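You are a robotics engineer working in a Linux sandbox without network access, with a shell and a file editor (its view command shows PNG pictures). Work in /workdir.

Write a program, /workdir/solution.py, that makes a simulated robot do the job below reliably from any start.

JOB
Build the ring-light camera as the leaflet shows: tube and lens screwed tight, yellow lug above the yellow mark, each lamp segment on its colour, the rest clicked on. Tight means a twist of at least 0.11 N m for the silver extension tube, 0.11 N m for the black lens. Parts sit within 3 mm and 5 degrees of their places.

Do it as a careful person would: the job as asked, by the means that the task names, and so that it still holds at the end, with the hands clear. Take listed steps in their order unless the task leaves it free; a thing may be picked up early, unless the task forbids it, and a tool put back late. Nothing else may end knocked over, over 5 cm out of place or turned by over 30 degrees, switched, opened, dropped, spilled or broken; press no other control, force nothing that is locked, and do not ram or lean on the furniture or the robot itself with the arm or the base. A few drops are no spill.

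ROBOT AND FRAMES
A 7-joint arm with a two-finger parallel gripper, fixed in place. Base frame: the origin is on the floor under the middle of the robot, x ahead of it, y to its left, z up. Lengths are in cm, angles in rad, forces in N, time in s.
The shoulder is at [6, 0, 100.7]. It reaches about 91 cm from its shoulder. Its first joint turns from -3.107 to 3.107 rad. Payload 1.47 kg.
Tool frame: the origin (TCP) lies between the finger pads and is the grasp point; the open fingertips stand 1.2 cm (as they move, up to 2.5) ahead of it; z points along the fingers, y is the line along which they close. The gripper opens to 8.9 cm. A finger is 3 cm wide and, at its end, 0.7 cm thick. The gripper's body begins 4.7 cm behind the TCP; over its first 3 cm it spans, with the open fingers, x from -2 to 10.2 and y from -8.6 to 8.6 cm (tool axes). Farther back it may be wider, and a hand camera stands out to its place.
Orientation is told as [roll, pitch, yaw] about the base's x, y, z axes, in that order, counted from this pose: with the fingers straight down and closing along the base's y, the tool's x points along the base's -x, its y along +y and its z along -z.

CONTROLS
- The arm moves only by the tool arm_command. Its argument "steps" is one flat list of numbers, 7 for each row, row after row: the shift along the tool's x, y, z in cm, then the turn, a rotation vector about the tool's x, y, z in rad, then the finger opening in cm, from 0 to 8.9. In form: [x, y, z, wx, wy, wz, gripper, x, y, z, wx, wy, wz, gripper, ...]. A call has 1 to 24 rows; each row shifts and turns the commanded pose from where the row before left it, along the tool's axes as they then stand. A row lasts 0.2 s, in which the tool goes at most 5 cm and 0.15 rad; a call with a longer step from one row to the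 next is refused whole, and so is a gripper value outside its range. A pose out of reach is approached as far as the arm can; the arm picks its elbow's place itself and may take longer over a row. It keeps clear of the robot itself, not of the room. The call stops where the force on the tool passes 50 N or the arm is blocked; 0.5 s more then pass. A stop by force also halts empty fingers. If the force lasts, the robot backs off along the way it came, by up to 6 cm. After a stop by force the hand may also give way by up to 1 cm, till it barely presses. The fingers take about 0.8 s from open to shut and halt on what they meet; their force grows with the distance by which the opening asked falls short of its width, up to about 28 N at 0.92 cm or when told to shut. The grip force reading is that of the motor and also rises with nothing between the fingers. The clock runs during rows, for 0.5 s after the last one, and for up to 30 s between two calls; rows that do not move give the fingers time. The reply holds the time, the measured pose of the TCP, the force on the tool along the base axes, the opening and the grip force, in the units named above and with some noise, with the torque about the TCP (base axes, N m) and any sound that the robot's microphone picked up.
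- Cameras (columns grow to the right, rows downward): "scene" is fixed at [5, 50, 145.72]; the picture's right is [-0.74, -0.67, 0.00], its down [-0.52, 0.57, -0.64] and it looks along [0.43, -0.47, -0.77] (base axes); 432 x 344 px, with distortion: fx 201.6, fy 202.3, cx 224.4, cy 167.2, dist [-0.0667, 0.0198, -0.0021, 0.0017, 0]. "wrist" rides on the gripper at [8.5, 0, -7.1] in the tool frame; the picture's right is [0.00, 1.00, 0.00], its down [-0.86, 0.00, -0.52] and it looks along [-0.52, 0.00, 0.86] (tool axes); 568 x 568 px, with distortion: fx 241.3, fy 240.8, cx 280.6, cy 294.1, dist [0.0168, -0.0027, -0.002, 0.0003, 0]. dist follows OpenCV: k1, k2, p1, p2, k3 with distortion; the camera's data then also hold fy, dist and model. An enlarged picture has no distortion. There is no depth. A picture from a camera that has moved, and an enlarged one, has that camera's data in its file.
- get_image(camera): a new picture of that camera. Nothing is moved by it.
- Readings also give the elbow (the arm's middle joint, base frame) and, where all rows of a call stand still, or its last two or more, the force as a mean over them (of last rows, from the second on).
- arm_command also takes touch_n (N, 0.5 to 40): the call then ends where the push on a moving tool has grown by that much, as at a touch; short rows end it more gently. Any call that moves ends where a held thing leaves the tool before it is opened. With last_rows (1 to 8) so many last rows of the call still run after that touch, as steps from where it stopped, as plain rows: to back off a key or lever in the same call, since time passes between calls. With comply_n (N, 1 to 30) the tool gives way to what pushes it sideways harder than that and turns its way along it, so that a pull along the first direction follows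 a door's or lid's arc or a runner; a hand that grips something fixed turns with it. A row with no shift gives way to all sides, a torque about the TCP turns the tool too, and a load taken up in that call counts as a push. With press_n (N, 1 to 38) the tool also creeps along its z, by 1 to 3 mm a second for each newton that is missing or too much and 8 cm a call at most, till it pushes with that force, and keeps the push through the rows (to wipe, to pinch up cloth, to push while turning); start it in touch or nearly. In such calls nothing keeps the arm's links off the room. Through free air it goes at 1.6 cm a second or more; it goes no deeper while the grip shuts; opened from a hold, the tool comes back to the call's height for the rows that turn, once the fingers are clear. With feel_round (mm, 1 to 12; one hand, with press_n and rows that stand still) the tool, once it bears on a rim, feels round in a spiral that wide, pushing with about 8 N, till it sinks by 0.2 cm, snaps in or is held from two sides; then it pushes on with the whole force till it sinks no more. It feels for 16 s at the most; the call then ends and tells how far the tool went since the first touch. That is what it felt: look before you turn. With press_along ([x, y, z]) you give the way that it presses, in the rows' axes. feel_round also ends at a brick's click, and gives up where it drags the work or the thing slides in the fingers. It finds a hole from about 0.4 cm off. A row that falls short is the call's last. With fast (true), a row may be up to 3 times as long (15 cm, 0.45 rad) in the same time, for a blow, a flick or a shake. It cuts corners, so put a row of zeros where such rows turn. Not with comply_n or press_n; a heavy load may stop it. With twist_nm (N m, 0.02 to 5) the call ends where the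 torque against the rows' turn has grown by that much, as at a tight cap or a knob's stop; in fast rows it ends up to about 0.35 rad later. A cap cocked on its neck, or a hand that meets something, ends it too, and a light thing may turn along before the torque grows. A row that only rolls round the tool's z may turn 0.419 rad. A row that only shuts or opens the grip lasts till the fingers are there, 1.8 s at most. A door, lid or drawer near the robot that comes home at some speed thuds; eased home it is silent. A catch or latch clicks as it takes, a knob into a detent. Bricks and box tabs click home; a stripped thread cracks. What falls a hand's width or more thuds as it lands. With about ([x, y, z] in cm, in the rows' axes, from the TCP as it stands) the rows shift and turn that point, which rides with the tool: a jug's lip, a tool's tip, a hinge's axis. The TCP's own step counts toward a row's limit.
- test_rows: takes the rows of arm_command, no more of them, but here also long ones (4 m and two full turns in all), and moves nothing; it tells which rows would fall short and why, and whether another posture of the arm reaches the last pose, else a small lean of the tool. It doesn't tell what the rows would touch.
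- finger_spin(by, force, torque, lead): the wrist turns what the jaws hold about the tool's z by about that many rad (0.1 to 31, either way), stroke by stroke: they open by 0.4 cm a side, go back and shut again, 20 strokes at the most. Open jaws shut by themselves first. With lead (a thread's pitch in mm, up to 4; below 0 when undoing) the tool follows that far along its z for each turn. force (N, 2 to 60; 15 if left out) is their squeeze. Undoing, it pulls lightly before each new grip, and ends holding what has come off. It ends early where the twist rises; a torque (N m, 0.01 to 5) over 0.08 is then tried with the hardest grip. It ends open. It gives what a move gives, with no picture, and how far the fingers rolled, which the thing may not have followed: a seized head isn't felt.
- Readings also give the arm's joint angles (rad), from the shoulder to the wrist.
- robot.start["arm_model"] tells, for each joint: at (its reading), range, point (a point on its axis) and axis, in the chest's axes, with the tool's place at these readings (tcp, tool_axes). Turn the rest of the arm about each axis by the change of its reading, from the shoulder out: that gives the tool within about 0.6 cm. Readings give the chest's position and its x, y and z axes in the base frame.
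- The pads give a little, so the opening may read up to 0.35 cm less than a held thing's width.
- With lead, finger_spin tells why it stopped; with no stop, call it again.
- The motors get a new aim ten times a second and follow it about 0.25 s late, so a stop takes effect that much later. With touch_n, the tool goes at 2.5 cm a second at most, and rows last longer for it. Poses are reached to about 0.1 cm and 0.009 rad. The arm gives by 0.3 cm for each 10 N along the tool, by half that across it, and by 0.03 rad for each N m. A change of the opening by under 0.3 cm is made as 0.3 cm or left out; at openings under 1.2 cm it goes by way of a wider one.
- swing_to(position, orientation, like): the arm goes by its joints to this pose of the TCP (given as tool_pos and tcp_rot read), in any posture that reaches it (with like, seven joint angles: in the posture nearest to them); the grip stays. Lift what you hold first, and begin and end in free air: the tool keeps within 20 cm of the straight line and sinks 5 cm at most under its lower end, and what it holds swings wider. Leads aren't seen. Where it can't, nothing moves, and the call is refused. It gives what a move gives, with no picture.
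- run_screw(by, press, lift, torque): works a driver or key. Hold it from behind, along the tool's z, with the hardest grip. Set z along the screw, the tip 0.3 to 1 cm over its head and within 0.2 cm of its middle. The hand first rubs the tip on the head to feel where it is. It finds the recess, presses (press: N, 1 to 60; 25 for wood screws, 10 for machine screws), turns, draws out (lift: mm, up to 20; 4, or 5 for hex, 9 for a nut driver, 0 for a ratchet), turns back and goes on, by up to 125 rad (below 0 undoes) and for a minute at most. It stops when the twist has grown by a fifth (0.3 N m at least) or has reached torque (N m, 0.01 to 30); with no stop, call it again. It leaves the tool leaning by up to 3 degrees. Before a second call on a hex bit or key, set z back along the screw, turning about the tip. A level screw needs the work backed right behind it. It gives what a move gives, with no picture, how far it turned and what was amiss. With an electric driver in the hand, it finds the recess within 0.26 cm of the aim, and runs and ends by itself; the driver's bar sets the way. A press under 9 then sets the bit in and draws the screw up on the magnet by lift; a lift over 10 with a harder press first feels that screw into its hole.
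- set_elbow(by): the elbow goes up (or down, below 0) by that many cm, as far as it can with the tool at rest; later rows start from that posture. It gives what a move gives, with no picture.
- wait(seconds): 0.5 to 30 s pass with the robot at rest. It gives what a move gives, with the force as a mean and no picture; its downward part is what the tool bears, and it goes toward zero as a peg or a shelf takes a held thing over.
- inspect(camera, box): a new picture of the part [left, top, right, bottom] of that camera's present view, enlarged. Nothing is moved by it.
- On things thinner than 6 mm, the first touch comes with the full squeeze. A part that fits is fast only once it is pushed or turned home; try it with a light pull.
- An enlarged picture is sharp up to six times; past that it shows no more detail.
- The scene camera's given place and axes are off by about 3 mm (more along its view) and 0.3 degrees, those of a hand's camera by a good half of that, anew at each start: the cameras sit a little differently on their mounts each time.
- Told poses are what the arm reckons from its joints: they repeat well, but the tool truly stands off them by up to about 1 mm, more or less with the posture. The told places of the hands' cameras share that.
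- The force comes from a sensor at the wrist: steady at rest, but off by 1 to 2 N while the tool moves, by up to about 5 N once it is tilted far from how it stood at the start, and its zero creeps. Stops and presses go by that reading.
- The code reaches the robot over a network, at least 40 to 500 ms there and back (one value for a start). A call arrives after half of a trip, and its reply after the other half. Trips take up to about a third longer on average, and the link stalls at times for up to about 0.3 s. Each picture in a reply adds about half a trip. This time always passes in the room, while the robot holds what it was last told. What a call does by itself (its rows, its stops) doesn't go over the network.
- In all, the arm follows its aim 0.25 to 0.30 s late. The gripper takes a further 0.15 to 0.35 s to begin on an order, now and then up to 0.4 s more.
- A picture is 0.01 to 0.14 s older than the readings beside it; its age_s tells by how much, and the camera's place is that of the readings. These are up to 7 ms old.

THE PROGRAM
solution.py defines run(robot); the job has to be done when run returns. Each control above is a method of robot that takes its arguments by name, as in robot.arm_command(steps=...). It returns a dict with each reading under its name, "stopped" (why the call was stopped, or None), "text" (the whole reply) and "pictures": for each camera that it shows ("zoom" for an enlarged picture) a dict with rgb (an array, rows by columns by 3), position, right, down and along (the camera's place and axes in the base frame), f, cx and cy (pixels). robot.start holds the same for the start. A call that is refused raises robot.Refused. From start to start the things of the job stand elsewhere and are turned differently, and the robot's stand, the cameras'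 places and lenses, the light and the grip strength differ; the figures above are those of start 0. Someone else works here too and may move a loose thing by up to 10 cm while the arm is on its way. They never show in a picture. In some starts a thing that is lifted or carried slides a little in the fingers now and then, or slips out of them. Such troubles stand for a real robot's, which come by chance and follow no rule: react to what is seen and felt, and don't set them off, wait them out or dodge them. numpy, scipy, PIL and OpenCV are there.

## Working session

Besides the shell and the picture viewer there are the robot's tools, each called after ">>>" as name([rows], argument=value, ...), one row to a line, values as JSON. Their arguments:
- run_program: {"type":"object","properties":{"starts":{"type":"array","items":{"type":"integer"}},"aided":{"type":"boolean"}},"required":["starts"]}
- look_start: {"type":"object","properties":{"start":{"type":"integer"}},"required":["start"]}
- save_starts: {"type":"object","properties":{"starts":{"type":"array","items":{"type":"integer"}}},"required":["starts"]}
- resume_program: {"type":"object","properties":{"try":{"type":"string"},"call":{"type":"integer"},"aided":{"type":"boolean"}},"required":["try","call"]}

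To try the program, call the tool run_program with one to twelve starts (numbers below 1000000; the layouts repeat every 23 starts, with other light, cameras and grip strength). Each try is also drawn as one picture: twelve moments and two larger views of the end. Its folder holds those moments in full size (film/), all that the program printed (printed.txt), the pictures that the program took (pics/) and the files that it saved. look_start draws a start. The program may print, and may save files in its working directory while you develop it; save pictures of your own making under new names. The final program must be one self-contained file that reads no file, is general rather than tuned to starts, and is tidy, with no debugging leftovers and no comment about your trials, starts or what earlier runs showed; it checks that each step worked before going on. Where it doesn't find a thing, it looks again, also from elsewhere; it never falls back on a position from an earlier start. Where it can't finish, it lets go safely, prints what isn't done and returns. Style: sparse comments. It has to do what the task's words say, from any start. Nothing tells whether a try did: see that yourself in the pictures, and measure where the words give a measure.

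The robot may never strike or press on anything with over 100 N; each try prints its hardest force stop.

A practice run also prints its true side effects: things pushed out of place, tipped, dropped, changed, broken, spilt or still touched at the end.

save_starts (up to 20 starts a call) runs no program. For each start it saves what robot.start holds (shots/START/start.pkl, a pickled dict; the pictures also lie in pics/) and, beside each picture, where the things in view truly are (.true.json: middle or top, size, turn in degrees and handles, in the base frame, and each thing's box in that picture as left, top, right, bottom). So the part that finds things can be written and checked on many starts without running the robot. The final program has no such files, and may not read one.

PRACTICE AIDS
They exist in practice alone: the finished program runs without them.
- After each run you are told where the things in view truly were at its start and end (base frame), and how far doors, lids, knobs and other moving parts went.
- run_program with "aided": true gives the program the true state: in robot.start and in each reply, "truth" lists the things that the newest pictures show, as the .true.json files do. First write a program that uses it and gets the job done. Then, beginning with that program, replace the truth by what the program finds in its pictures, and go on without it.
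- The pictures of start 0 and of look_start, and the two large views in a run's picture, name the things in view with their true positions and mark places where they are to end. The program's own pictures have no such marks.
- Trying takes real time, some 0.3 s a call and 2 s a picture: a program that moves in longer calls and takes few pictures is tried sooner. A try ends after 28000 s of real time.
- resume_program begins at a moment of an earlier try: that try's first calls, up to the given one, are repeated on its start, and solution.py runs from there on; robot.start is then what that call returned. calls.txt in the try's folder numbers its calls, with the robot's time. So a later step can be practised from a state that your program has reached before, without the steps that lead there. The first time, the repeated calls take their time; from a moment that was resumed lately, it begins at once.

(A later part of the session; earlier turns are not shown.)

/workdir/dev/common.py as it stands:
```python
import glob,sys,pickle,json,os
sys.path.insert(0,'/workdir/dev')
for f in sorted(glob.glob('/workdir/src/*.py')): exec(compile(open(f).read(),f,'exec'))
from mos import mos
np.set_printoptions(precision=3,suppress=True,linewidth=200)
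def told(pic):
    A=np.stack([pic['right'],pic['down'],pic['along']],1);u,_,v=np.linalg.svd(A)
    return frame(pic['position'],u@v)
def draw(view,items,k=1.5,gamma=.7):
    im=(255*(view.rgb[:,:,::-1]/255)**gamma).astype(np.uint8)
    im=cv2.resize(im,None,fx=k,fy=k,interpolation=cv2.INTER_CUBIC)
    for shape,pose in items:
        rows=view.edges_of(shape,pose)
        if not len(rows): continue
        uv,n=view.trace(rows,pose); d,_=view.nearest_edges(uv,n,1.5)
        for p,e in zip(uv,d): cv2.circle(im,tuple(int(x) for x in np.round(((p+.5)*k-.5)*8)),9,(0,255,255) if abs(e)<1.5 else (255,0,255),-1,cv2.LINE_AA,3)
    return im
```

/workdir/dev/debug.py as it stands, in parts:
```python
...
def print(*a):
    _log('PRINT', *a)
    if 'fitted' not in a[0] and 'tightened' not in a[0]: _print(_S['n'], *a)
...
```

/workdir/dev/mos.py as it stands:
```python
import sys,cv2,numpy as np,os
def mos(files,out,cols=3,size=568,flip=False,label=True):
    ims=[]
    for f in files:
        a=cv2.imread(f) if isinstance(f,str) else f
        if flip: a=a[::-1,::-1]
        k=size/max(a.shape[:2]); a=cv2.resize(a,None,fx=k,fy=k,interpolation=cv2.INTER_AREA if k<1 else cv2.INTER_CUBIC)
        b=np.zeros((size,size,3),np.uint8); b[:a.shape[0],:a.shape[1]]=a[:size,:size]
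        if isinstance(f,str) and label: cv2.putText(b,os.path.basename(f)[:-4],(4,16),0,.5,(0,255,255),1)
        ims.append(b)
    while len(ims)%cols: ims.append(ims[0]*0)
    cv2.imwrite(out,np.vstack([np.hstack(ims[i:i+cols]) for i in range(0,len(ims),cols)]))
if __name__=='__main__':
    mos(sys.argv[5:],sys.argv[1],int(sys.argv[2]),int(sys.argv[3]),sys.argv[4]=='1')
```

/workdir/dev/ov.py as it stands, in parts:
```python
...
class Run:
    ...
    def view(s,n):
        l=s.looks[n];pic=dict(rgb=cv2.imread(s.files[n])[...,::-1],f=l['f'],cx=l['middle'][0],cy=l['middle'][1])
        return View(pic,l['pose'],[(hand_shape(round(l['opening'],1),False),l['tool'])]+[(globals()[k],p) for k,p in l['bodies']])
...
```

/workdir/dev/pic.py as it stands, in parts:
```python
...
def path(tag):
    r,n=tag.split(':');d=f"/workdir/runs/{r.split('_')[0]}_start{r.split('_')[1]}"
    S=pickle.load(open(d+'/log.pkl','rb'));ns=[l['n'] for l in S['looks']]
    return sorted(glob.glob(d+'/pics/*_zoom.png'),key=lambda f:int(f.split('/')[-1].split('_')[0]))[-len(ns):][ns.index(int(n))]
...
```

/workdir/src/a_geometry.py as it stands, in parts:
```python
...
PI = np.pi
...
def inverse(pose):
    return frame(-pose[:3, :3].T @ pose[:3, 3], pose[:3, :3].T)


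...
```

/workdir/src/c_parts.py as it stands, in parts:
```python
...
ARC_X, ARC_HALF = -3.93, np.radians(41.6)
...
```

```bash
cd /workdir && cat > /tmp/t.py <<'E'
import sys;sys.path.insert(0,'/workdir/dev')
from ov import *
for tag,n in(('034_66',495),('034_66',529)):
    R=Run(tag);v=R.view(n);P=R.fits[n]['pose']
    m=(v.rgb.min(2)>130).astype(np.uint8);k,l,st,c=cv2.connectedComponentsWithStats(m)
    C=inverse(P)@v.pose;out=[]
    for i in range(1,k):
        d=C[:3,:3]@np.r_[(c[i]-v.middle)/v.f,1];t=(1.05-C[2,3])/d[2];p=C[:3,3]+t*d;r=np.sqrt(st[i,4]/PI)*t/v.f
        if .15<r<.3:out.append((round(np.hypot(p[0]-ARC_X,p[1]),2),round(np.degrees(np.arctan2(p[1],p[0]-ARC_X)),1),round(r,2)))
    print([tuple(map(float,o)) for o in sorted(out,key=lambda o:(round(o[0]*1.4),o[1]))],C[:3,3],v.rgb.shape)
st=pickle.load(open('/workdir/shots/0/start.pkl','rb'));am=st['arm_model'];print([j['range'] for j in (am['joints'] if 'joints' in am else am)] if not isinstance(am,str) else am)
E
python /tmp/t.py
```

```text
[(3.54, -33.3, 0.2), (3.52, -16.8, 0.19), (3.53, -0.1, 0.19), (3.53, 16.4, 0.19), (3.53, 33.0, 0.19), (4.29, -33.2, 0.19), (4.28, -19.9, 0.18), (4.28, -6.7, 0.18), (4.27, 6.6, 0.18), (4.27, 19.9, 0.18), (4.28, 33.1, 0.19), (5.04, -33.2, 0.19), (5.03, -22.1, 0.19), (5.03, -11.1, 0.19), (5.03, -0.0, 0.18), (5.03, 11.2, 0.18), (5.03, 22.2, 0.18), (5.03, 33.2, 0.18)] [ 0.213 -8.634 14.17 ] (568, 568, 3)
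[(3.72, -77.1, 0.2), (3.7, -61.9, 0.2), (3.55, -33.7, 0.2), (3.54, -17.2, 0.19), (3.51, -0.3, 0.18), (3.51, 33.3, 0.17), (4.43, -86.6, 0.2), (4.42, -74.3, 0.2), (4.41, -61.5, 0.21), (4.3, -33.5, 0.2), (4.3, -20.3, 0.2), (4.28, -7.0, 0.19), (4.27, 6.6, 0.17), (4.28, 20.5, 0.15), (4.27, 33.3, 0.17), (5.11, -72.1, 0.2), (5.12, -61.5, 0.21), (5.05, -33.4, 0.2), (5.04, -22.5, 0.19), (5.04, -11.3, 0.2), (5.04, -0.3, 0.2), (5.03, 11.0, 0.18), (5.02, 22.2, 0.17), (5.02, 33.3, 0.17)] [-1.475 -7.766 12.721] (568, 568, 3)Traceback (most recent call last):
  File "/tmp/t.py", line 11, in <module>
    st=pickle.load(open('/workdir/shots/0/start.pkl','rb'));am=st['arm_model'];print([j['range'] for j in (am['joints'] if 'joints' in am else am)] if not isinstance(am,str) else am)
                                                                                      ~^^^^^^^^^
TypeError: string indices must be integers, not 'str'
```

```bash
cd /workdir && ls && wc -l src/* && cat dev/build.sh && cat src/a_geometry.py src/b_shapes.py src/c_parts.py
```

```text
__pycache__
dev
old
pics
runs
shots
solution.py
src
start0
   74 src/a_geometry.py
   97 src/b_shapes.py
  124 src/c_parts.py
  225 src/d_fit.py
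  207 src/e_arm.py
  165 src/f_space.py
  195 src/g_worker.py
  273 src/h_job.py
 1360 total
cd /workdir; if [ "$1" = clean ]; then cat src/*.py > solution.py; else cat src/*.py dev/debug.py $1 > solution.py; fi; python -m py_compile solution.py; wc -l solution.py
from collections import namedtuple
from functools import cached_property, lru_cache
from itertools import permutations

import cv2
import numpy as np
from scipy.spatial.transform import Rotation

PI = np.pi
UP = np.array([0.0, 0.0, 1.0])
DOWNWARD = np.diag([-1.0, 1.0, -1.0])


# ---------------------------------------------------------------- geometry (cm, rad)

def rotation(vector):
    return cv2.Rodrigues(np.array(vector, float))[0]


def rotvec(matrix):
    return Rotation.from_matrix(matrix).as_rotvec()


def frame(place=(0, 0, 0), axes=None):
    out = np.eye(4)
    out[:3, 3] = place
    if axes is not None:
        out[:3, :3] = axes
    return out


def flat(x, y, z, yaw=0.0):
    return frame((x, y, z), rotation((0, 0, yaw)))


def inverse(pose):
    return frame(-pose[:3, :3].T @ pose[:3, 3], pose[:3, :3].T)


def carry(pose, points):
    return np.asarray(points, float) @ pose[:3, :3].T + pose[:3, 3]


def shifted(pose, by):
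    return frame(pose[:3, 3] + by, pose[:3, :3])


def nudged(pose, six):
    """Shift and turn a pose in its own axes."""
    return pose @ frame(six[:3], rotation(six[3:]))


def wrap(angle, period=2 * PI):
    return (angle + period / 2) % period - period / 2


def yaw_of(pose):
    return np.arctan2(pose[1, 0], pose[0, 0])


def tilt_of(pose):
    return np.arccos(np.clip(pose[2, 2], -1, 1))


def length(vector):
    return np.linalg.norm(vector, axis=-1)


def unit(vector):
    return vector / np.maximum(length(vector), 1e-9)[..., None]


def level(angle):
    return np.array([np.cos(angle), np.sin(angle), 0.0])


# ---------------------------------------------------------------- shapes

def spread(size):
    count = max(3, int(size / 0.16))
    return (np.arange(count) + 0.5) / count


def line(start, end):
    """An edge is rows of a point and the tangent there."""
    start, end = np.array(start, float), np.array(end, float)
    points = start + spread(length(end - start))[:, None] * (end - start)
    return np.hstack([points, np.tile(unit(end - start), (len(points), 1))])


def arc(r, z, x=0.0, first=-PI, last=PI):
    a = first + spread(max(r, 0.8) * (last - first)) * (last - first)
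    return np.stack([x + r * np.cos(a), r * np.sin(a), 0 * a + z, -np.sin(a), np.cos(a), 0 * a], 1)


def rectangle(x0, x1, y0, y1, z):
    corners = [(x0, y0, z), (x1, y0, z), (x1, y1, z), (x0, y1, z)]
    return [line(corners[i - 1], corners[i]) for i in range(4)]


def sector(inner, outer, first, last, z, x=0.0):
    ends = [line((x, 0, z) + inner * level(a), (x, 0, z) + outer * level(a)) for a in (first, last)]
    return [arc(inner, z, x, first, last), arc(outer, z, x, first, last)] + ends


class Box:
    def __init__(self, x0, x1, y0, y1, z0=-9.0, z1=9.0):
        self.low, self.high = np.sort([[x0, y0, z0], [x1, y1, z1]], axis=0)

    def gap(self, points):
        """Signed distance, below zero inside."""
        out = np.maximum(self.low - points, points - self.high)
        return length(np.maximum(out, 0)) + np.minimum(out.max(-1), 0)

    def rim(self, z):
        return rectangle(self.low[0], self.high[0], self.low[1], self.high[1], z)


class Ring:
    def __init__(self, inner, outer, z0=-9.0, z1=9.0, x=0.0, half_angle=None):
        self.inner, self.outer, self.x, self.half_angle = inner, outer, x, half_angle
        self.low, self.high = np.array([x - outer, -outer, z0]), np.array([x + outer, outer, z1])

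    def gap(self, points):
        x, y, z = points[..., 0] - self.x, points[..., 1], points[..., 2]
        r = np.hypot(x, y)
        side = np.maximum(r - self.outer, self.inner - r) if self.inner else r - self.outer
        if self.half_angle:
            side = np.maximum(side, np.abs(y) * np.cos(self.half_angle) - x * np.sin(self.half_angle))
        tall = np.maximum(self.low[2] - z, z - self.high[2])
        return np.hypot(np.maximum(side, 0), np.maximum(tall, 0)) + np.minimum(np.maximum(side, tall), 0)

    def rim(self, z):
        if self.half_angle:
            return sector(self.inner, self.outer, -self.half_angle, self.half_angle, z, self.x)
        return [arc(self.outer, z, self.x)]


class Shape:
    """Solids for sight lines and clearance; edges and barrels (radius, from z, to z) for fitting."""

    def __init__(self, solids, edges=(), barrels=()):
        self.solids, self.barrels = solids, barrels
        self.edges = np.vstack([np.zeros((0, 6)), *edges])
        self.skin = np.vstack([
            edge[::3, :3] for solid in solids
            for z in np.linspace(solid.low[2], solid.high[2], 2 + int((solid.high - solid.low)[2] / 2.5))
            for edge in solid.rim(z)])
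        self.low, self.high = self.skin.min(0), self.skin.max(0)
        self.height, self.radius = self.high[2], length(self.skin[:, :2]).max()

    def gap(self, points):
        return np.min([solid.gap(points) for solid in self.solids], 0)

    def plan_gap(self, points):
        """The distance as seen from above."""
        return np.min([solid.gap(points * (1 - UP) + (solid.low + solid.high) * UP / 2) for solid in self.solids], 0)

    def contains(self, points):
        inside = ((points > self.low) & (points < self.high)).all(-1)
        inside[inside] = self.gap(points[inside]) < -0.012
        return inside

    def outline(self, eye):
        rows = [self.edges]
        away, towards = np.hypot(eye[0], eye[1]), np.arctan2(eye[1], eye[0])
        for r, z0, z1 in self.barrels:
            if away > 1.5 * r:
                for a in (towards + np.arccos(r / away), towards - np.arccos(r / away)):
                    rows.append(line(r * level(a) + z0 * UP, r * level(a) + z1 * UP))
        return np.vstack(rows)


# ---------------------------------------------------------------- the kit; a part's origin is the middle of its foot

TABLE = 74.0
POST_X = 7.8
ARC_X, ARC_HALF = -3.93, np.radians(41.6)
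POCKETS = np.radians([45, 135, 225, 315])
PATCH_HALF = np.radians(25.2)

BASE = Shape(
    [Box(-10, 10, -6, 6, 0, 1.5), Box(-9.9, 9.9, -5.9, 5.9, 0, 1.6), Box(-2.3, 2.3, -2.3, 2.3, 1.5, 2.6),
     Ring(0.42, 1, 1.5, 2.8, POST_X), Ring(0.42, 1, 1.5, 2.8, -POST_X)],
    rectangle(-9.97, 9.97, -5.97, 5.97, 1.54) + rectangle(6.3, 9.3, -4.9, -2.3, 1.61)
    + rectangle(-2.3, 2.3, -2.3, 2.3, 1.6) + rectangle(-2.3, 2.3, -2.3, 2.3, 2.6)
    + [arc(r, 2.8, x) for r in (0.525, 1.0) for x in (POST_X, -POST_X)])
CAMERA = Shape(
    [Box(-2, 2, -2, 2, 0, 3.6), Ring(0, 1.65, 3.5, 4.4)],
    rectangle(-2, 2, -2, 2, 3.6) + rectangle(-2, 2, -2, 2, 0.08) + [arc(1.65, 4.4), arc(1.365, 4.4)]
    + [line((x, y, 0.2), (x, y, 3.5)) for x in (-2, 2) for y in (-2, 2)])
TUBE = Shape(
    [Ring(1.285, 1.65, 0.4, 2.4), Ring(1.05, 1.25, 0, 0.5)],
    [arc(1.65, 2.4), arc(1.365, 2.4), arc(1.65, 0.42)])
LENS = Shape(
    [Ring(0, 1.93, 0.45, 4.4), Ring(0, 1.8, 4.3, 4.6), Ring(0, 1.25, 0, 0.5)],
    [arc(1.45, 4.61), arc(1.95, 0.48), arc(1.88, 4.56), arc(1.975, 2.15)], [(1.95, 3.7, 4.3)])
FILTER = Shape([Ring(0, 2.3, 0, 1.2)], [arc(2.3, 1.2), arc(1.645, 1.2), arc(2.3, 0.0)], [(2.3, 0.1, 1.1)])
PILLAR = Shape(
    [Ring(0, 0.8, 1.1, 10.9), Ring(0, 0.4, 0, 12.1), Ring(0, 0.18, 12, 12.4)],
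    [arc(0.8, 10.9), arc(0.18, 12.4), arc(0.8, 1.1)], [(0.8, 1.3, 10.7)])
HOLDER = Shape([Box(-5, 5, -1.8, 1.8, 0, 0.4), Ring(0, 0.9, 0.3, 1.8, 2.5), Ring(0, 0.9, 0.3, 1.8, -2.5)],
               rectangle(-5, 5, -1.8, 1.8, 0.4))
HOUSING = Shape(
    [Ring(2.7, 6.28, 0, 0.4), Ring(5.7, 5.95, 0.3, 0.9), Ring(2.7, 2.92, 0.3, 0.9),
     Box(6.4, 9.2, -1.3, 1.3, 0, 1.2), Box(-9.2, -6.4, -1.3, 1.3, 0, 1.2),
     Box(6, 6.5, -1.3, 1.3, 0, 0.42), Box(-6.5, -6, -1.3, 1.3, 0, 0.42)],
    [edge for a in POCKETS for edge in sector(3.6, 5.0, a - PATCH_HALF, a + PATCH_HALF, 0.41)]
    + [arc(6.285, 0.0), arc(6.285, 0.4), arc(2.695, 0.0), arc(2.695, 0.9), arc(0.465, 1.2, POST_X)]
    + rectangle(6.4, 9.2, -1.3, 1.3, 1.19) + rectangle(-9.2, -6.4, -1.3, 1.3, 1.19))
SEGMENT = Shape(
    [Ring(3.07, 5.54, 0, 1.0, ARC_X, ARC_HALF)],
    sector(3.07, 5.54, -ARC_HALF, ARC_HALF, 1.0, ARC_X) + sector(3.07, 5.54, -ARC_HALF, ARC_HALF, 0.07, ARC_X))
DIFFUSER = Shape(
    [Ring(2.69, 6.28, 0.66, 1.7), Ring(6.0, 6.28, 0, 0.7)],
    [arc(6.285, 1.7), arc(2.69, 1.7), arc(6.285, 0.0), arc(2.69, 0.66)])

# Where the fingers close, where the camera's side points, the band of heights that the pads cover,
# and whether the part can be fitted from this grip.
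Grip = namedtuple("Grip", "x y heading width low high fits", defaults=[True])

# A way of lying on the bench: its paints from above, their height, the turn after which they repeat, its grips.
Rest = namedtuple("Rest", "paints height period grips")


def round_grips(width, low, high, count=12):
    return [Grip(0, 0, a, width, low, high) for a in np.arange(count) * 2 * PI / count]


def wall_grips(middle, width, low, high, degrees, x=0.0):
    return [Grip(x + middle * np.cos(a), middle * np.sin(a), a + side, width, low, high)
            for a in np.radians(degrees) for side in (-PI / 2, PI / 2)]


class Part:
    """Its place is told in the frame of its support: another part, the arm or, with none, the room."""

    def __init__(self, name, shape, rest, support=None, place=None):
        self.name, self.shape, self.rest = name, shape, rest
        self.support, self.place = support, place

    @property
    def pose(self):
        if self.support is None:
            return self.place
        return None if self.support.pose is None else self.support.pose @ self.place

    @property
    def footing(self):
        return self.support.footing if self.support else self

    def put(self, pose, support=None):
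        self.support, self.place = support, pose if support is None else inverse(support.pose) @ pose


def lamp_segment(colour):
    end_grips = [Grip(0.21, 0, heading, 7.36, 0.2, 1.0, False) for heading in np.radians([-10, 10, 170, 190])]
    return Part(f"{colour} lamp segment", SEGMENT, Rest(
        {colour: [Ring(3.07, 5.54, x=ARC_X, half_angle=ARC_HALF)]}, 0.9, 2 * PI,
        wall_grips(4.11, 2.87, 0.38, 1.0, [0], ARC_X) + end_grips))


class Kit:
    def __init__(self):
        self.base = Part("base", BASE, Rest(
            {"grey": [Box(-10, 10, -6, 6)], "yellow": [Box(6.3, 9.3, -4.9, -2.3)], "dark": [Box(-2.3, 2.3, -2.3, 2.3)]},
            1.7, 2 * PI, round_grips(4.6, 1.8, 2.6, 4)))
        self.camera = Part("camera", CAMERA, Rest(
            {"blue": [Box(-2.1, 2.1, -2.1, 2.1)], "any": [Ring(0, 1.8)], "dark": [Ring(0, 1.1)]},
            3.9, PI / 2, round_grips(4.0, 1.5, 3.6, 4)))
        self.tube = Part("extension tube", TUBE, Rest(
            {"grey": [Ring(0, 1.65)], "any": [Ring(0, 1.3)], "dark": [Ring(0, 0.9)]},
            2.4, 0, round_grips(3.3, 0.8, 2.4)))
        self.lens = Part("lens", LENS, Rest({"black": [Ring(0, 1.95)]}, 4.0, 0, round_grips(3.9, 1.8, 4.3)))
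        self.filter = Part("filter", FILTER, Rest(
            {"yellow": [Ring(0, 2.3)], "dark": [Ring(0, 1.65)]}, 1.2, 0, round_grips(4.6, 0.2, 1.2)))
        self.holder = Part("pillar holder", HOLDER, Rest({"grey": [Box(-5, 5, -1.8, 1.8)]}, 0.4, PI, []))
        self.pillars = [Part(f"{which} pillar", PILLAR, Rest({}, 10.9, 0, round_grips(1.6, 7.2, 10.2)),
                             self.holder, flat(x, 0, 0.7)) for which, x in (("first", -2.5), ("second", 2.5))]
        self.housing = Part("ring housing", HOUSING, Rest(
            {"dark": [Ring(2.7, 6.28), Box(-9.2, -6, -1.3, 1.3)], "any": [Ring(3.4, 5.2)],
             "yellow": [Box(6.3, 9.2, -1.3, 1.3)]},
            0.9, 2 * PI, wall_grips(4.26, 4.0, 0.16, 0.9, [a + b for a in range(40, 141, 10) for b in (0, 180)])))
        self.segments = {colour: lamp_segment(colour) for colour in ("white", "blue", "red", "green")}
        self.diffuser = Part("diffuser", DIFFUSER, Rest(
            {"white": [Ring(0, 6.28)], "any": [Ring(0, 2.7)], "mat": [Ring(0, 1.8)]},
            1.6, 0, wall_grips(4.26, 4.0, 0.5, 1.7, range(0, 360, 30))))
        self.parts = [self.base, self.housing, self.diffuser, self.filter, self.camera, *self.segments.values(),
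                      self.lens, self.holder, self.tube, *self.pillars]

    def bodies(self, *without):
        return [(part.shape, part.pose) for part in self.parts if part.pose is not None and part not in without]

    def on_bench(self):
        return [part for part in self.parts if part.support is None]
```

```bash
cd /workdir && cat src/d_fit.py src/e_arm.py
```

```text
# ---------------------------------------------------------------- pictures

SIGHT_STEPS = np.concatenate([np.arange(0.06, 1.5, 0.1), np.arange(1.5, 16, 0.3), -np.arange(3, 15, 0.4)])
MAT_COLOUR = np.array([81, 116, 93], np.float32)

# Ranges of red less green and of blue less green (as shares of the brightness), and of the brightness.
PAINTS = {
    "mat": (-0.38, -0.18, -0.29, -0.09, 40, 150),
    "green": (-9, -0.36, -9, -0.2, 100, 999),
    "grey": (-0.18, 0.12, -0.12, 0.12, 65, 999),
    "white": (-0.11, 0.11, -0.11, 0.11, 160, 999),
    "dark": (-9, 9, -9, 9, -99, 68),
    "black": (-9, 9, -9, 9, -99, 45),
    "blue": (-9, 0.05, 0.16, 9, 50, 999),
    "red": (0.22, 9, -0.2, 0.2, 70, 999),
    "yellow": (-0.05, 0.35, -9, -0.2, 50, 999),
}


def sample(image, uv):
    """Bilinear values at any array of pixel places."""
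    flat_uv = uv.reshape(-1, 2).astype(np.float32)
    count = len(flat_uv)
    out = cv2.remap(image, np.resize(flat_uv, (count // 512 + 1, 512, 2)), None, cv2.INTER_LINEAR)
    return out.reshape(-1, *image.shape[2:])[:count].reshape(*uv.shape[:-1], *image.shape[2:])


def between(value, low, high, softness):
    return np.clip(np.minimum(value - low, high - value) / softness + 0.5, 0, 1)


class View:
    """An undistorted picture, with the pose of its camera and the bodies that may hide things in it."""

    def __init__(self, picture, pose, blockers=()):
        self.rgb = picture["rgb"].astype(np.float32)
        self.f, self.middle = picture["f"], np.array([picture["cx"], picture["cy"]])
        self.pose, self.blockers = pose, list(blockers)
        self.bench_scale = self.f / (pose[2, 3] - TABLE)
        self.slopes = {}

    def project(self, points):
        local = carry(inverse(self.pose), points)
        return self.f * local[..., :2] / np.maximum(local[..., 2:], 0.1) + self.middle

    def scale_at(self, point):
        return self.f / max(carry(inverse(self.pose), point)[2], 1.0)

    def frames(self, uv, border=4):
        return ((uv >= border) & (uv < np.array(self.rgb.shape[1::-1]) - border)).all(-1)

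    def sees(self, points, bodies=()):
        to_eye = self.pose[:3, 3] - points
        shares = SIGHT_STEPS / length(to_eye)[:, None] % 1
        rays = points[:, None] + to_eye[:, None] * shares[..., None]
        clear = self.frames(self.project(points))
        for shape, pose in [*self.blockers, *bodies]:
            clear[clear] = ~shape.contains(carry(inverse(pose), rays[clear])).any(1)
        return clear

    @cached_property
    def balanced(self):
        """The picture with light and colour cast evened out against the green mat."""
        rgb = cv2.GaussianBlur(self.rgb, (0, 0), max(0.7, 0.08 * self.bench_scale))
        r, g, b = cv2.split(rgb)
        mat = (g > 1.15 * r) & (g > 1.12 * b) & (g > 40)
        if mat.mean() < 0.02:
            return rgb
        rgb *= MAT_COLOUR / np.median(rgb[mat], 0)
        light = cv2.blur(mat * (rgb[..., 1] / MAT_COLOUR[1] - 1), (121, 121))
        return rgb / (1 + light / (cv2.blur(mat.astype(np.float32), (121, 121)) + 0.1))[..., None]

    @cached_property
    def paints(self):
        r, g, b = cv2.split(self.balanced)
        bright = self.balanced.max(2)
        redness, blueness = (r - g) / (bright + 8), (b - g) / (bright + 8)
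        shares = {name: between(redness, *limits[:2], 0.06) * between(blueness, *limits[2:4], 0.06)
                  * between(bright, *limits[4:], 20) for name, limits in PAINTS.items()}
        speck = np.ones((int(0.55 * self.bench_scale) | 1,) * 2, np.uint8)
        return {name: cv2.morphologyEx(share, cv2.MORPH_CLOSE, speck) for name, share in shares.items()}

    def edge_strength(self, uv, normal, blur):
        """Colour slope across an edge, less what runs along it."""
        blur = 2 ** (round(2 * np.log2(max(blur, 1.0))) / 2)
        if blur not in self.slopes:
            soft = cv2.GaussianBlur(self.rgb, (0, 0), blur)
            self.slopes[blur] = [cv2.Sobel(soft, cv2.CV_32F, i, 1 - i, scale=blur / 8) for i in (1, 0)]
        gx, gy = (sample(slope, uv) for slope in self.slopes[blur])
        nx, ny = normal[..., :1].astype(np.float32), normal[..., 1:].astype(np.float32)
        return np.maximum(length(gx * nx + gy * ny) - 1.5 * length(gx * ny - gy * nx), 0)

    def edges_of(self, shape, pose):
        rows = shape.outline(carry(inverse(pose), self.pose[:3, 3]))
        return rows[self.sees(carry(pose, rows[:, :3]), [(shape, pose)])]

    def trace(self, rows, pose):
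        uv = self.project(carry(pose, rows[:, :3]))
        tangent = unit(self.project(carry(pose, rows[:, :3] + 0.01 * rows[:, 3:])) - uv)
        return uv, tangent[:, ::-1] * [1, -1]

    def nearest_edges(self, uv, normal, reach):
        """How far along each normal the likeliest edge lies; NaN where there is none."""
        step = max(0.5, reach / 10)
        offsets = np.arange(-int(2 * reach / step) - 2, int(2 * reach / step) + 3) * step
        strength = self.edge_strength(uv[:, None] + offsets[:, None] * normal[:, None], normal[:, None], reach / 4)
        before, here, after = strength[:, :-2], strength[:, 1:-1], strength[:, 2:]
        peak = (here > before) & (here >= after) & (here > 1.3)
        merit = peak * here / (here + 8) * np.exp(-0.5 * (offsets[1:-1] / reach) ** 2)
        best = np.arange(len(uv)), merit.argmax(1)
        bend = np.minimum(before[best] + after[best] - 2 * here[best], -1e-6)
        found = offsets[1:-1][best[1]] + step * 0.5 * (before[best] - after[best]) / bend
        return np.where(merit[best] > 0, found, np.nan), here[best]


# ---------------------------------------------------------------- finding parts by their paints

CELL = 0.3


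def ground_grid(middle, half, z, cell=CELL):
    steps = np.arange(-round(half / cell), round(half / cell) + 1) * cell
    x, y = np.meshgrid(middle[0] + steps, middle[1] + steps)
    return np.stack([x, y, np.full_like(x, z)], -1)


class Overhead:
    """Several views laid over one square of the bench; the steepest view of a place counts most."""

    def __init__(self, views, middle, half):
        self.views, self.grid = views, ground_grid(middle, half, TABLE)
        self.taken = np.zeros(self.grid.shape[:2], bool)
        coarse = ground_grid(middle, half, TABLE + 2, half / 30).reshape(-1, 3)
        merits = [view.sees(coarse) * unit(view.pose[:3, 3] - coarse)[:, 2] ** 3 for view in views]
        self.weights = [cv2.resize(merit.reshape(61, 61), self.taken.shape) ** 4 + 1e-9 for merit in merits]

    def rule_out(self, shape, pose):
        self.taken |= shape.plan_gap(carry(inverse(pose), self.grid)) < 0.4

    def layers(self, paint, height):
        return [sample(view.paints[paint], view.project(self.grid + height * UP)) for view in self.views]

    def search(self, rest):
        """The likeliest pose of a thing with these paints and the mat around it, and how well it matches."""
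        names = [name for name in rest.paints if name != "any"]
        maps = [np.where(self.taken, 0.8 * (name == "mat"), np.average(self.layers(name, rest.height), 0, self.weights))
                for name in names + ["mat"]]
        size = max(length(np.maximum(-solid.low, solid.high)[:2]) for each in rest.paints.values() for solid in each)
        patch = ground_grid((0, 0), size + 1.5, 0)
        best = (np.eye(4), -1.0)
        for yaw in np.arange(0, rest.period or 0.01, np.radians(7.5)):
            local = carry(flat(0, 0, 0, -yaw), patch)
            gaps = {name: np.min([solid.gap(local) for solid in solids], 0) for name, solids in rest.paints.items()}
            outside = np.min(list(gaps.values()), 0)
            painted = np.select([gap < 0 for gap in gaps.values()][::-1], list(gaps)[::-1], "")
            masks = [painted == name for name in names] + [(outside > 0.3) & (outside < 1.3)]
            shares = [cv2.filter2D(layer.astype(np.float32), -1, mask / mask.sum(), borderType=cv2.BORDER_CONSTANT)
                      for layer, mask in zip(maps, masks)]
            score = np.prod(np.maximum(shares[:-1], 0), 0) ** (1 / len(names)) * shares[-1] ** 2
            if score.max() > best[1]:
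                best = flat(*self.grid.reshape(-1, 3)[score.argmax()], yaw), score.max()
        return best


# ---------------------------------------------------------------- fitting edges

def robust_step(jacobian, offsets, strength, reach, value, slack):
    """One Gauss-Newton step; slack is how far each unknown is expected to lie from zero."""
    found = ~np.isnan(offsets)
    jacobian, offsets, strength = jacobian[found], offsets[found], strength[found]
    weight = strength / (strength + 5) / (1 + (2 * offsets / reach) ** 2) / reach ** 2
    normal = jacobian.T @ (jacobian * weight[:, None]) + np.diag(slack ** -2.0)
    return value + np.linalg.solve(normal, jacobian.T @ (weight * offsets) - value / slack ** 2)


def fit_edges(views, shape, pose_in, slack, reach):
    """Find the values for which pose_in(view, values) meets the edges, and the share of the outline that does."""
    slack, values = np.maximum(slack, 1e-6), np.zeros(len(slack))
    widest = reach * views[0].scale_at(carry(pose_in(views[0], values), shape.height / 2 * UP))
    for turn, pixels in enumerate([*np.geomspace(max(widest, 2.5), 1.5, 8), 1.5]):
        if turn % 5 == 0:
            seen = [view.edges_of(shape, pose_in(view, values)) for view in views]
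            if sum(map(len, seen)) < 12:
                return values, 0.0
        terms = []
        for view, rows in zip(views, seen):
            uv, normal = view.trace(rows, pose_in(view, values))
            moved = [view.project(carry(pose_in(view, values + step), rows[:, :3]))
                     for step in 1e-4 * np.eye(len(slack))]
            terms.append((((moved - uv) * normal).sum(2).T * 1e4, *view.nearest_edges(uv, normal, pixels)))
        jacobian, offsets, strength = (np.concatenate(term) for term in zip(*terms))
        values = robust_step(jacobian, offsets, strength, pixels, values, slack)
    return values, float(np.mean(np.abs(np.nan_to_num(offsets, nan=9)) < 1.3))


def refine(views, shape, pose, slack, reach=0.2, pivot=None):
    """Fit a pose; the slack is given in the pivot's frame, which is the part's own unless told."""
    pivot = pose if pivot is None else pivot
    offset = inverse(pivot) @ pose
    six, share = fit_edges(views, shape, lambda view, values: nudged(pivot, values) @ offset, slack, reach)
    return nudged(pivot, six) @ offset, share


def hunt(views, shape, pose, slack, pivot, tries=30):
    """Fit from ever wider guesses round the expected pose, until the outline is met."""
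    best = refine(views, shape, pose, slack, 0.25, pivot)
    bar = best[1] + 0.08
    for six in np.random.default_rng(0).normal(size=(tries, 6)) * slack * np.linspace(0.5, 2, tries)[:, None]:
        if bar > 0.88:
            break
        found = refine(views, shape, nudged(pivot, six) @ inverse(pivot) @ pose, slack, 0.3, pivot)
        if found[1] > bar:
            best, bar = found, found[1]
    return best


def mount_error(views, shape, pose):
    """How the camera sits off its told place, from views of one part from several sides."""
    def pose_in(view, values):
        return view.pose @ inverse(nudged(view.pose, values[6:])) @ nudged(pose, values[:6])

    values, share = fit_edges(views, shape, pose_in, [0.5, 0.5, 0, 0, 0, 0.05] + [0.3] * 3 + [0.006] * 3, 0.5)
    return nudged(np.eye(4), values[6:]), nudged(pose, values[:6]), share


# ---------------------------------------------------------------- the arm

SHOULDER = np.array([6.0, 0.0, 100.7])
LINKS = np.array([[0, 0, 0], [0, 0, 0], [0, 0, 0], [5.25, 0, 29.3], [-7.75, 0, 34.25], [0, 0, 0], [-7.6, 0, 0]])
HAND_LENGTH = 24.68
UPPER_ARM, FOREARM, WRIST_OFFSET = length(LINKS[[3, 4, 6]])
JOINT_STIFFNESS = np.array([1500, 1500, 1000, 1000, 1000, 800, 800]) * 100.0
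LEAST_SPARE, ROLL_LIMIT = 0.7, 2.85
STILL = np.zeros(6)


def posture(tool):
    """Elbow-up joint angles for a tool pose, and the reach that is left over."""
    z = tool[:3, 2]
    upper_bend, fore_bend = np.arctan2(np.abs(LINKS[3:5, 0]), LINKS[3:5, 2])
    fore = unit((tool[:3, 3] - SHOULDER) * [1, 1, 0])
    for _ in range(3):
        out = unit(fore - (fore @ z) * z)
        wrist = tool[:3, 3] - HAND_LENGTH * z - WRIST_OFFSET * out - SHOULDER
        span = np.clip(length(wrist), 8, UPPER_ARM + FOREARM - 1e-3)
        q1 = np.arctan2(wrist[1], wrist[0])
        q2 = (np.arctan2(np.hypot(*wrist[:2]), wrist[2]) - upper_bend
              - np.arccos((span ** 2 + UPPER_ARM ** 2 - FOREARM ** 2) / (2 * span * UPPER_ARM)))
        q4 = np.arccos((span ** 2 - UPPER_ARM ** 2 - FOREARM ** 2) / (2 * UPPER_ARM * FOREARM)) + upper_bend + fore_bend
        fore = np.array([np.cos(q1) * np.sin(q2 + q4), np.sin(q1) * np.sin(q2 + q4), np.cos(q2 + q4)])
    elbow_axis, wrist_axis = np.array([-np.sin(q1), np.cos(q1), 0]), unit(np.cross(fore, z))
    q5 = np.arctan2(np.cross(elbow_axis, wrist_axis) @ fore, elbow_axis @ wrist_axis)
    q7 = np.arctan2(-out @ tool[:3, 1], out @ tool[:3, 0])
    return np.array([q1, q2, 0, q4, q5, np.arccos(fore @ z), q7]), UPPER_ARM + FOREARM - length(wrist)


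def joint_frames(angles):
    """The frames of the seven joints, then that of the tool."""
    frames, pose = [], frame(SHOULDER)
    for i, (link, angle) in enumerate(zip(LINKS, angles)):
        pose = pose @ frame(link, rotation(angle * np.eye(3)[2 - i % 2]))
        frames.append(pose)
    return frames + [pose @ flat(0, 0, HAND_LENGTH, PI)]


def compliance(angles):
    """How the tool gives (cm, rad) under a load (N, N cm) at the TCP, in base axes."""
    *joints, tool = joint_frames(angles)
    axes = np.array([joint[:3, 2 - i % 2] for i, joint in enumerate(joints)])
    jacobian = np.hstack([np.cross(axes, [tool[:3, 3] - joint[:3, 3] for joint in joints]), axes]).T
    give = np.diag([0.015] * 3 + [0.0003] * 3)
    give[:3, :3] += 0.015 * np.outer(tool[:3, 2], tool[:3, 2])
    return give + jacobian / JOINT_STIFFNESS @ jacobian.T


def fingertip(opening):
    """How far the fingertips stand ahead of the TCP."""
    return np.sqrt(5.5 ** 2 - (opening / 2 - 0.9) ** 2) - 3.0


@lru_cache(maxsize=64)
def hand_shape(opening, with_camera=True):
    tip, half = fingertip(opening), opening / 2
    boxes = [Box(-2.3, 3, -5.3, 5.3, -8, -4.5), Box(-5.8, 3.8, -5.2, 5.2, -20, -7.9)]
    for side in (-1, 1):
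        boxes += [Box(-1.55, 1.55, side * (half - 0.03), side * (half + 0.75), tip - 1.2, tip + 0.03),
                  Box(-1.55, 1.55, side * (half - 0.03), side * (half + 1.45), tip - 4.4, tip - 1.05),
                  Box(-1.6, 1.6, side * min(half, 3), side * (half + 3), -5, tip - 3.9),
                  Box(-0.8, 0.8, side * half, side * (5.4 + 0.72 * half), -9, tip - 5.3)]
    return Shape(boxes + [Box(3, 10.7, -1.3, 1.3, -13, -6.4)] * with_camera)


def tool_axes(heading, lean=0.0):
    """Fingers down, the camera's side towards the heading, the fingers leaning that way too."""
    return rotation((0, 0, heading + PI)) @ DOWNWARD @ rotation((0, lean, 0))


def bearing(point):
    return np.arctan2(point[1] - SHOULDER[1], point[0] - SHOULDER[0])


def reach_to(points):
    return length((points - SHOULDER)[..., :2])


def within_reach(tool):
    inward = -level(bearing(tool[:3, 3]))
    poses = (shifted(tool, distance * inward) for distance in np.arange(0, 60, 0.2))
    return next((pose for pose in poses if posture(pose)[1] > LEAST_SPARE), tool)


class Setback(Exception):
    """Something that another attempt may get past."""


class Misfit(Setback):
    """A part has to be taken up and placed anew."""


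class Lost(Exception):
    """Something that ends the job."""


class Arm:
    def __init__(self, robot):
        self.robot = robot
        self.grip = 8.9
        self.least_opening = 0.0
        self.snaps = self.pops = 0
        self.rest_load = np.zeros(6)
        self.read(robot.start)

    def read(self, reply):
        self.pose = frame(reply["tool_pos"], Rotation.from_euler("xyz", reply["tcp_rot"]).as_matrix() @ DOWNWARD)
        self.angles = np.array(reply["joint angles"])
        self.opening = reply["opening"]
        force = reply.get("mean force", reply["force"])
        self.load = np.r_[force, 100 * np.array(reply["wrist_torque"])] - self.rest_load
        self.snaps += str(reply.get("heard")).count("snap")
        self.pops += str(reply.get("heard")).count("pop")
        if self.least_opening and self.opening < self.least_opening:
            self.least_opening = 0.0
            raise Setback("it slipped out of the fingers")
        return reply["stopped"]

    def rows(self, rows, **options):
        steps = [float(value) for row in rows for value in (*row, self.grip)]
        return self.read(self.robot.arm_command(steps=steps, **options))

    def tare(self):
        self.rows([STILL] * 3)
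        self.rest_load, self.load = self.rest_load + self.load, np.zeros(6)

    def fingers(self, opening):
        self.grip = opening
        self.rows([STILL] * 2)

    def swing(self, goal, like=None):
        return self.read(self.robot.swing_to(
            position=goal[:3, 3].tolist(), like=(posture(goal)[0] if like is None else like).tolist(),
            orientation=Rotation.from_matrix(goal[:3, :3] @ DOWNWARD).as_euler("xyz").tolist()))

    def roll(self, tcp, angle):
        """Turn the upright tool by the last joint; rows would share the turn out and make the TCP wander."""
        self.swing(frame(tcp, tool_axes(yaw_of(self.pose) - angle)), self.angles + angle * np.eye(7)[6])

    def way_to(self, goal):
        """Shift and turn to the goal, in base axes."""
        return np.r_[goal[:3, 3] - self.pose[:3, 3], rotvec(goal[:3, :3] @ self.pose[:3, :3].T)]

    def step(self, way, pace=2.5, rest=0, **options):
        shift, turn = self.pose[:3, :3].T @ way[:3], self.pose[:3, :3].T @ way[3:]
        count = int(np.clip(np.ceil(max(length(shift) / pace, length(turn) / 0.1)), 1, 24 - rest))
        rows = [np.r_[rotation(-turn * i / count) @ shift, turn] / count for i in range(count)]
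        return self.rows(rows + [STILL] * rest, **options)

    def glide(self, goal, **options):
        way = self.way_to(goal)
        return self.step(way, **options) if length(way[:3]) > 0.15 or length(way[3:]) > 0.015 else None

    def rise(self, height, **options):
        return self.step(np.r_[height * UP, 0, 0, 0], **options)

    def trim(self, goal, point=(0, 0, 0), within=0.06, tries=4):
        """Bring a point that rides with the tool over its place; the joints move in steps, so try aims close by."""
        dither = np.random.default_rng(0)
        aim, wanted = np.zeros(6), []
        for attempt in range(tries):
            way = self.way_to(goal)
            miss = carry(goal, point) - carry(self.pose, point)
            if length(miss[:2]) < within * (1 + attempt / 12) and abs(miss[2]) < 0.12 and length(way[3:]) < 0.009:
                return
            wanted.append(aim + way)
            new = np.mean(wanted, 0) + (attempt > 0) * dither.uniform(-1, 1, 6) * [0.02, 0.02, 0.07, 0.003, 0.003, 0]
            self.step(new - aim)
            aim = new

    def bear(self, force, point, advance=0.0):
        """Push straight down on a point (base frame), cancelling the sideways spring of the arm."""
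        wanted = np.r_[force * UP, np.cross(point - self.pose[:3, 3], force * UP)]
        way = compliance(self.angles) @ (self.load - wanted)
        self.step(way - np.r_[advance * UP, 0, 0, 0], pace=0.2, rest=3)


def told_pose(picture):
    axes = np.stack([picture["right"], picture["down"], picture["along"]], 1)
    return frame(picture["position"], Rotation.from_matrix(axes).as_matrix())


class Eye:
    """The camera on the hand."""

    def __init__(self, arm):
        picture = arm.robot.start["pictures"]["wrist"]
        self.arm, self.error = arm, np.eye(4)
        self.mounted = View(picture, inverse(arm.pose) @ told_pose(picture))

    def look(self, bodies=(), point=None, radius=None):
        """The whole view, or the part of it that shows a ball round the point."""
        arm, size = self.arm, np.array(self.mounted.rgb.shape[1::-1])
        arm.rows([STILL])
        box = [0, 0, *size]
        if point is not None:
            local = carry(inverse(arm.pose), point)
            half = int(np.clip(radius * self.mounted.scale_at(local), size.min() / 12, size.min() / 2))
            middle = np.clip(self.mounted.project(local), half, size - half).astype(int)
            box = [*(middle - half), *(middle + half)]
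        picture = arm.robot.inspect(camera="wrist", box=[int(side) for side in box])["pictures"]["zoom"]
        hand = hand_shape(round(arm.opening, 1), False), arm.pose
        return View(picture, told_pose(picture) @ self.error, [hand, *bodies])
```

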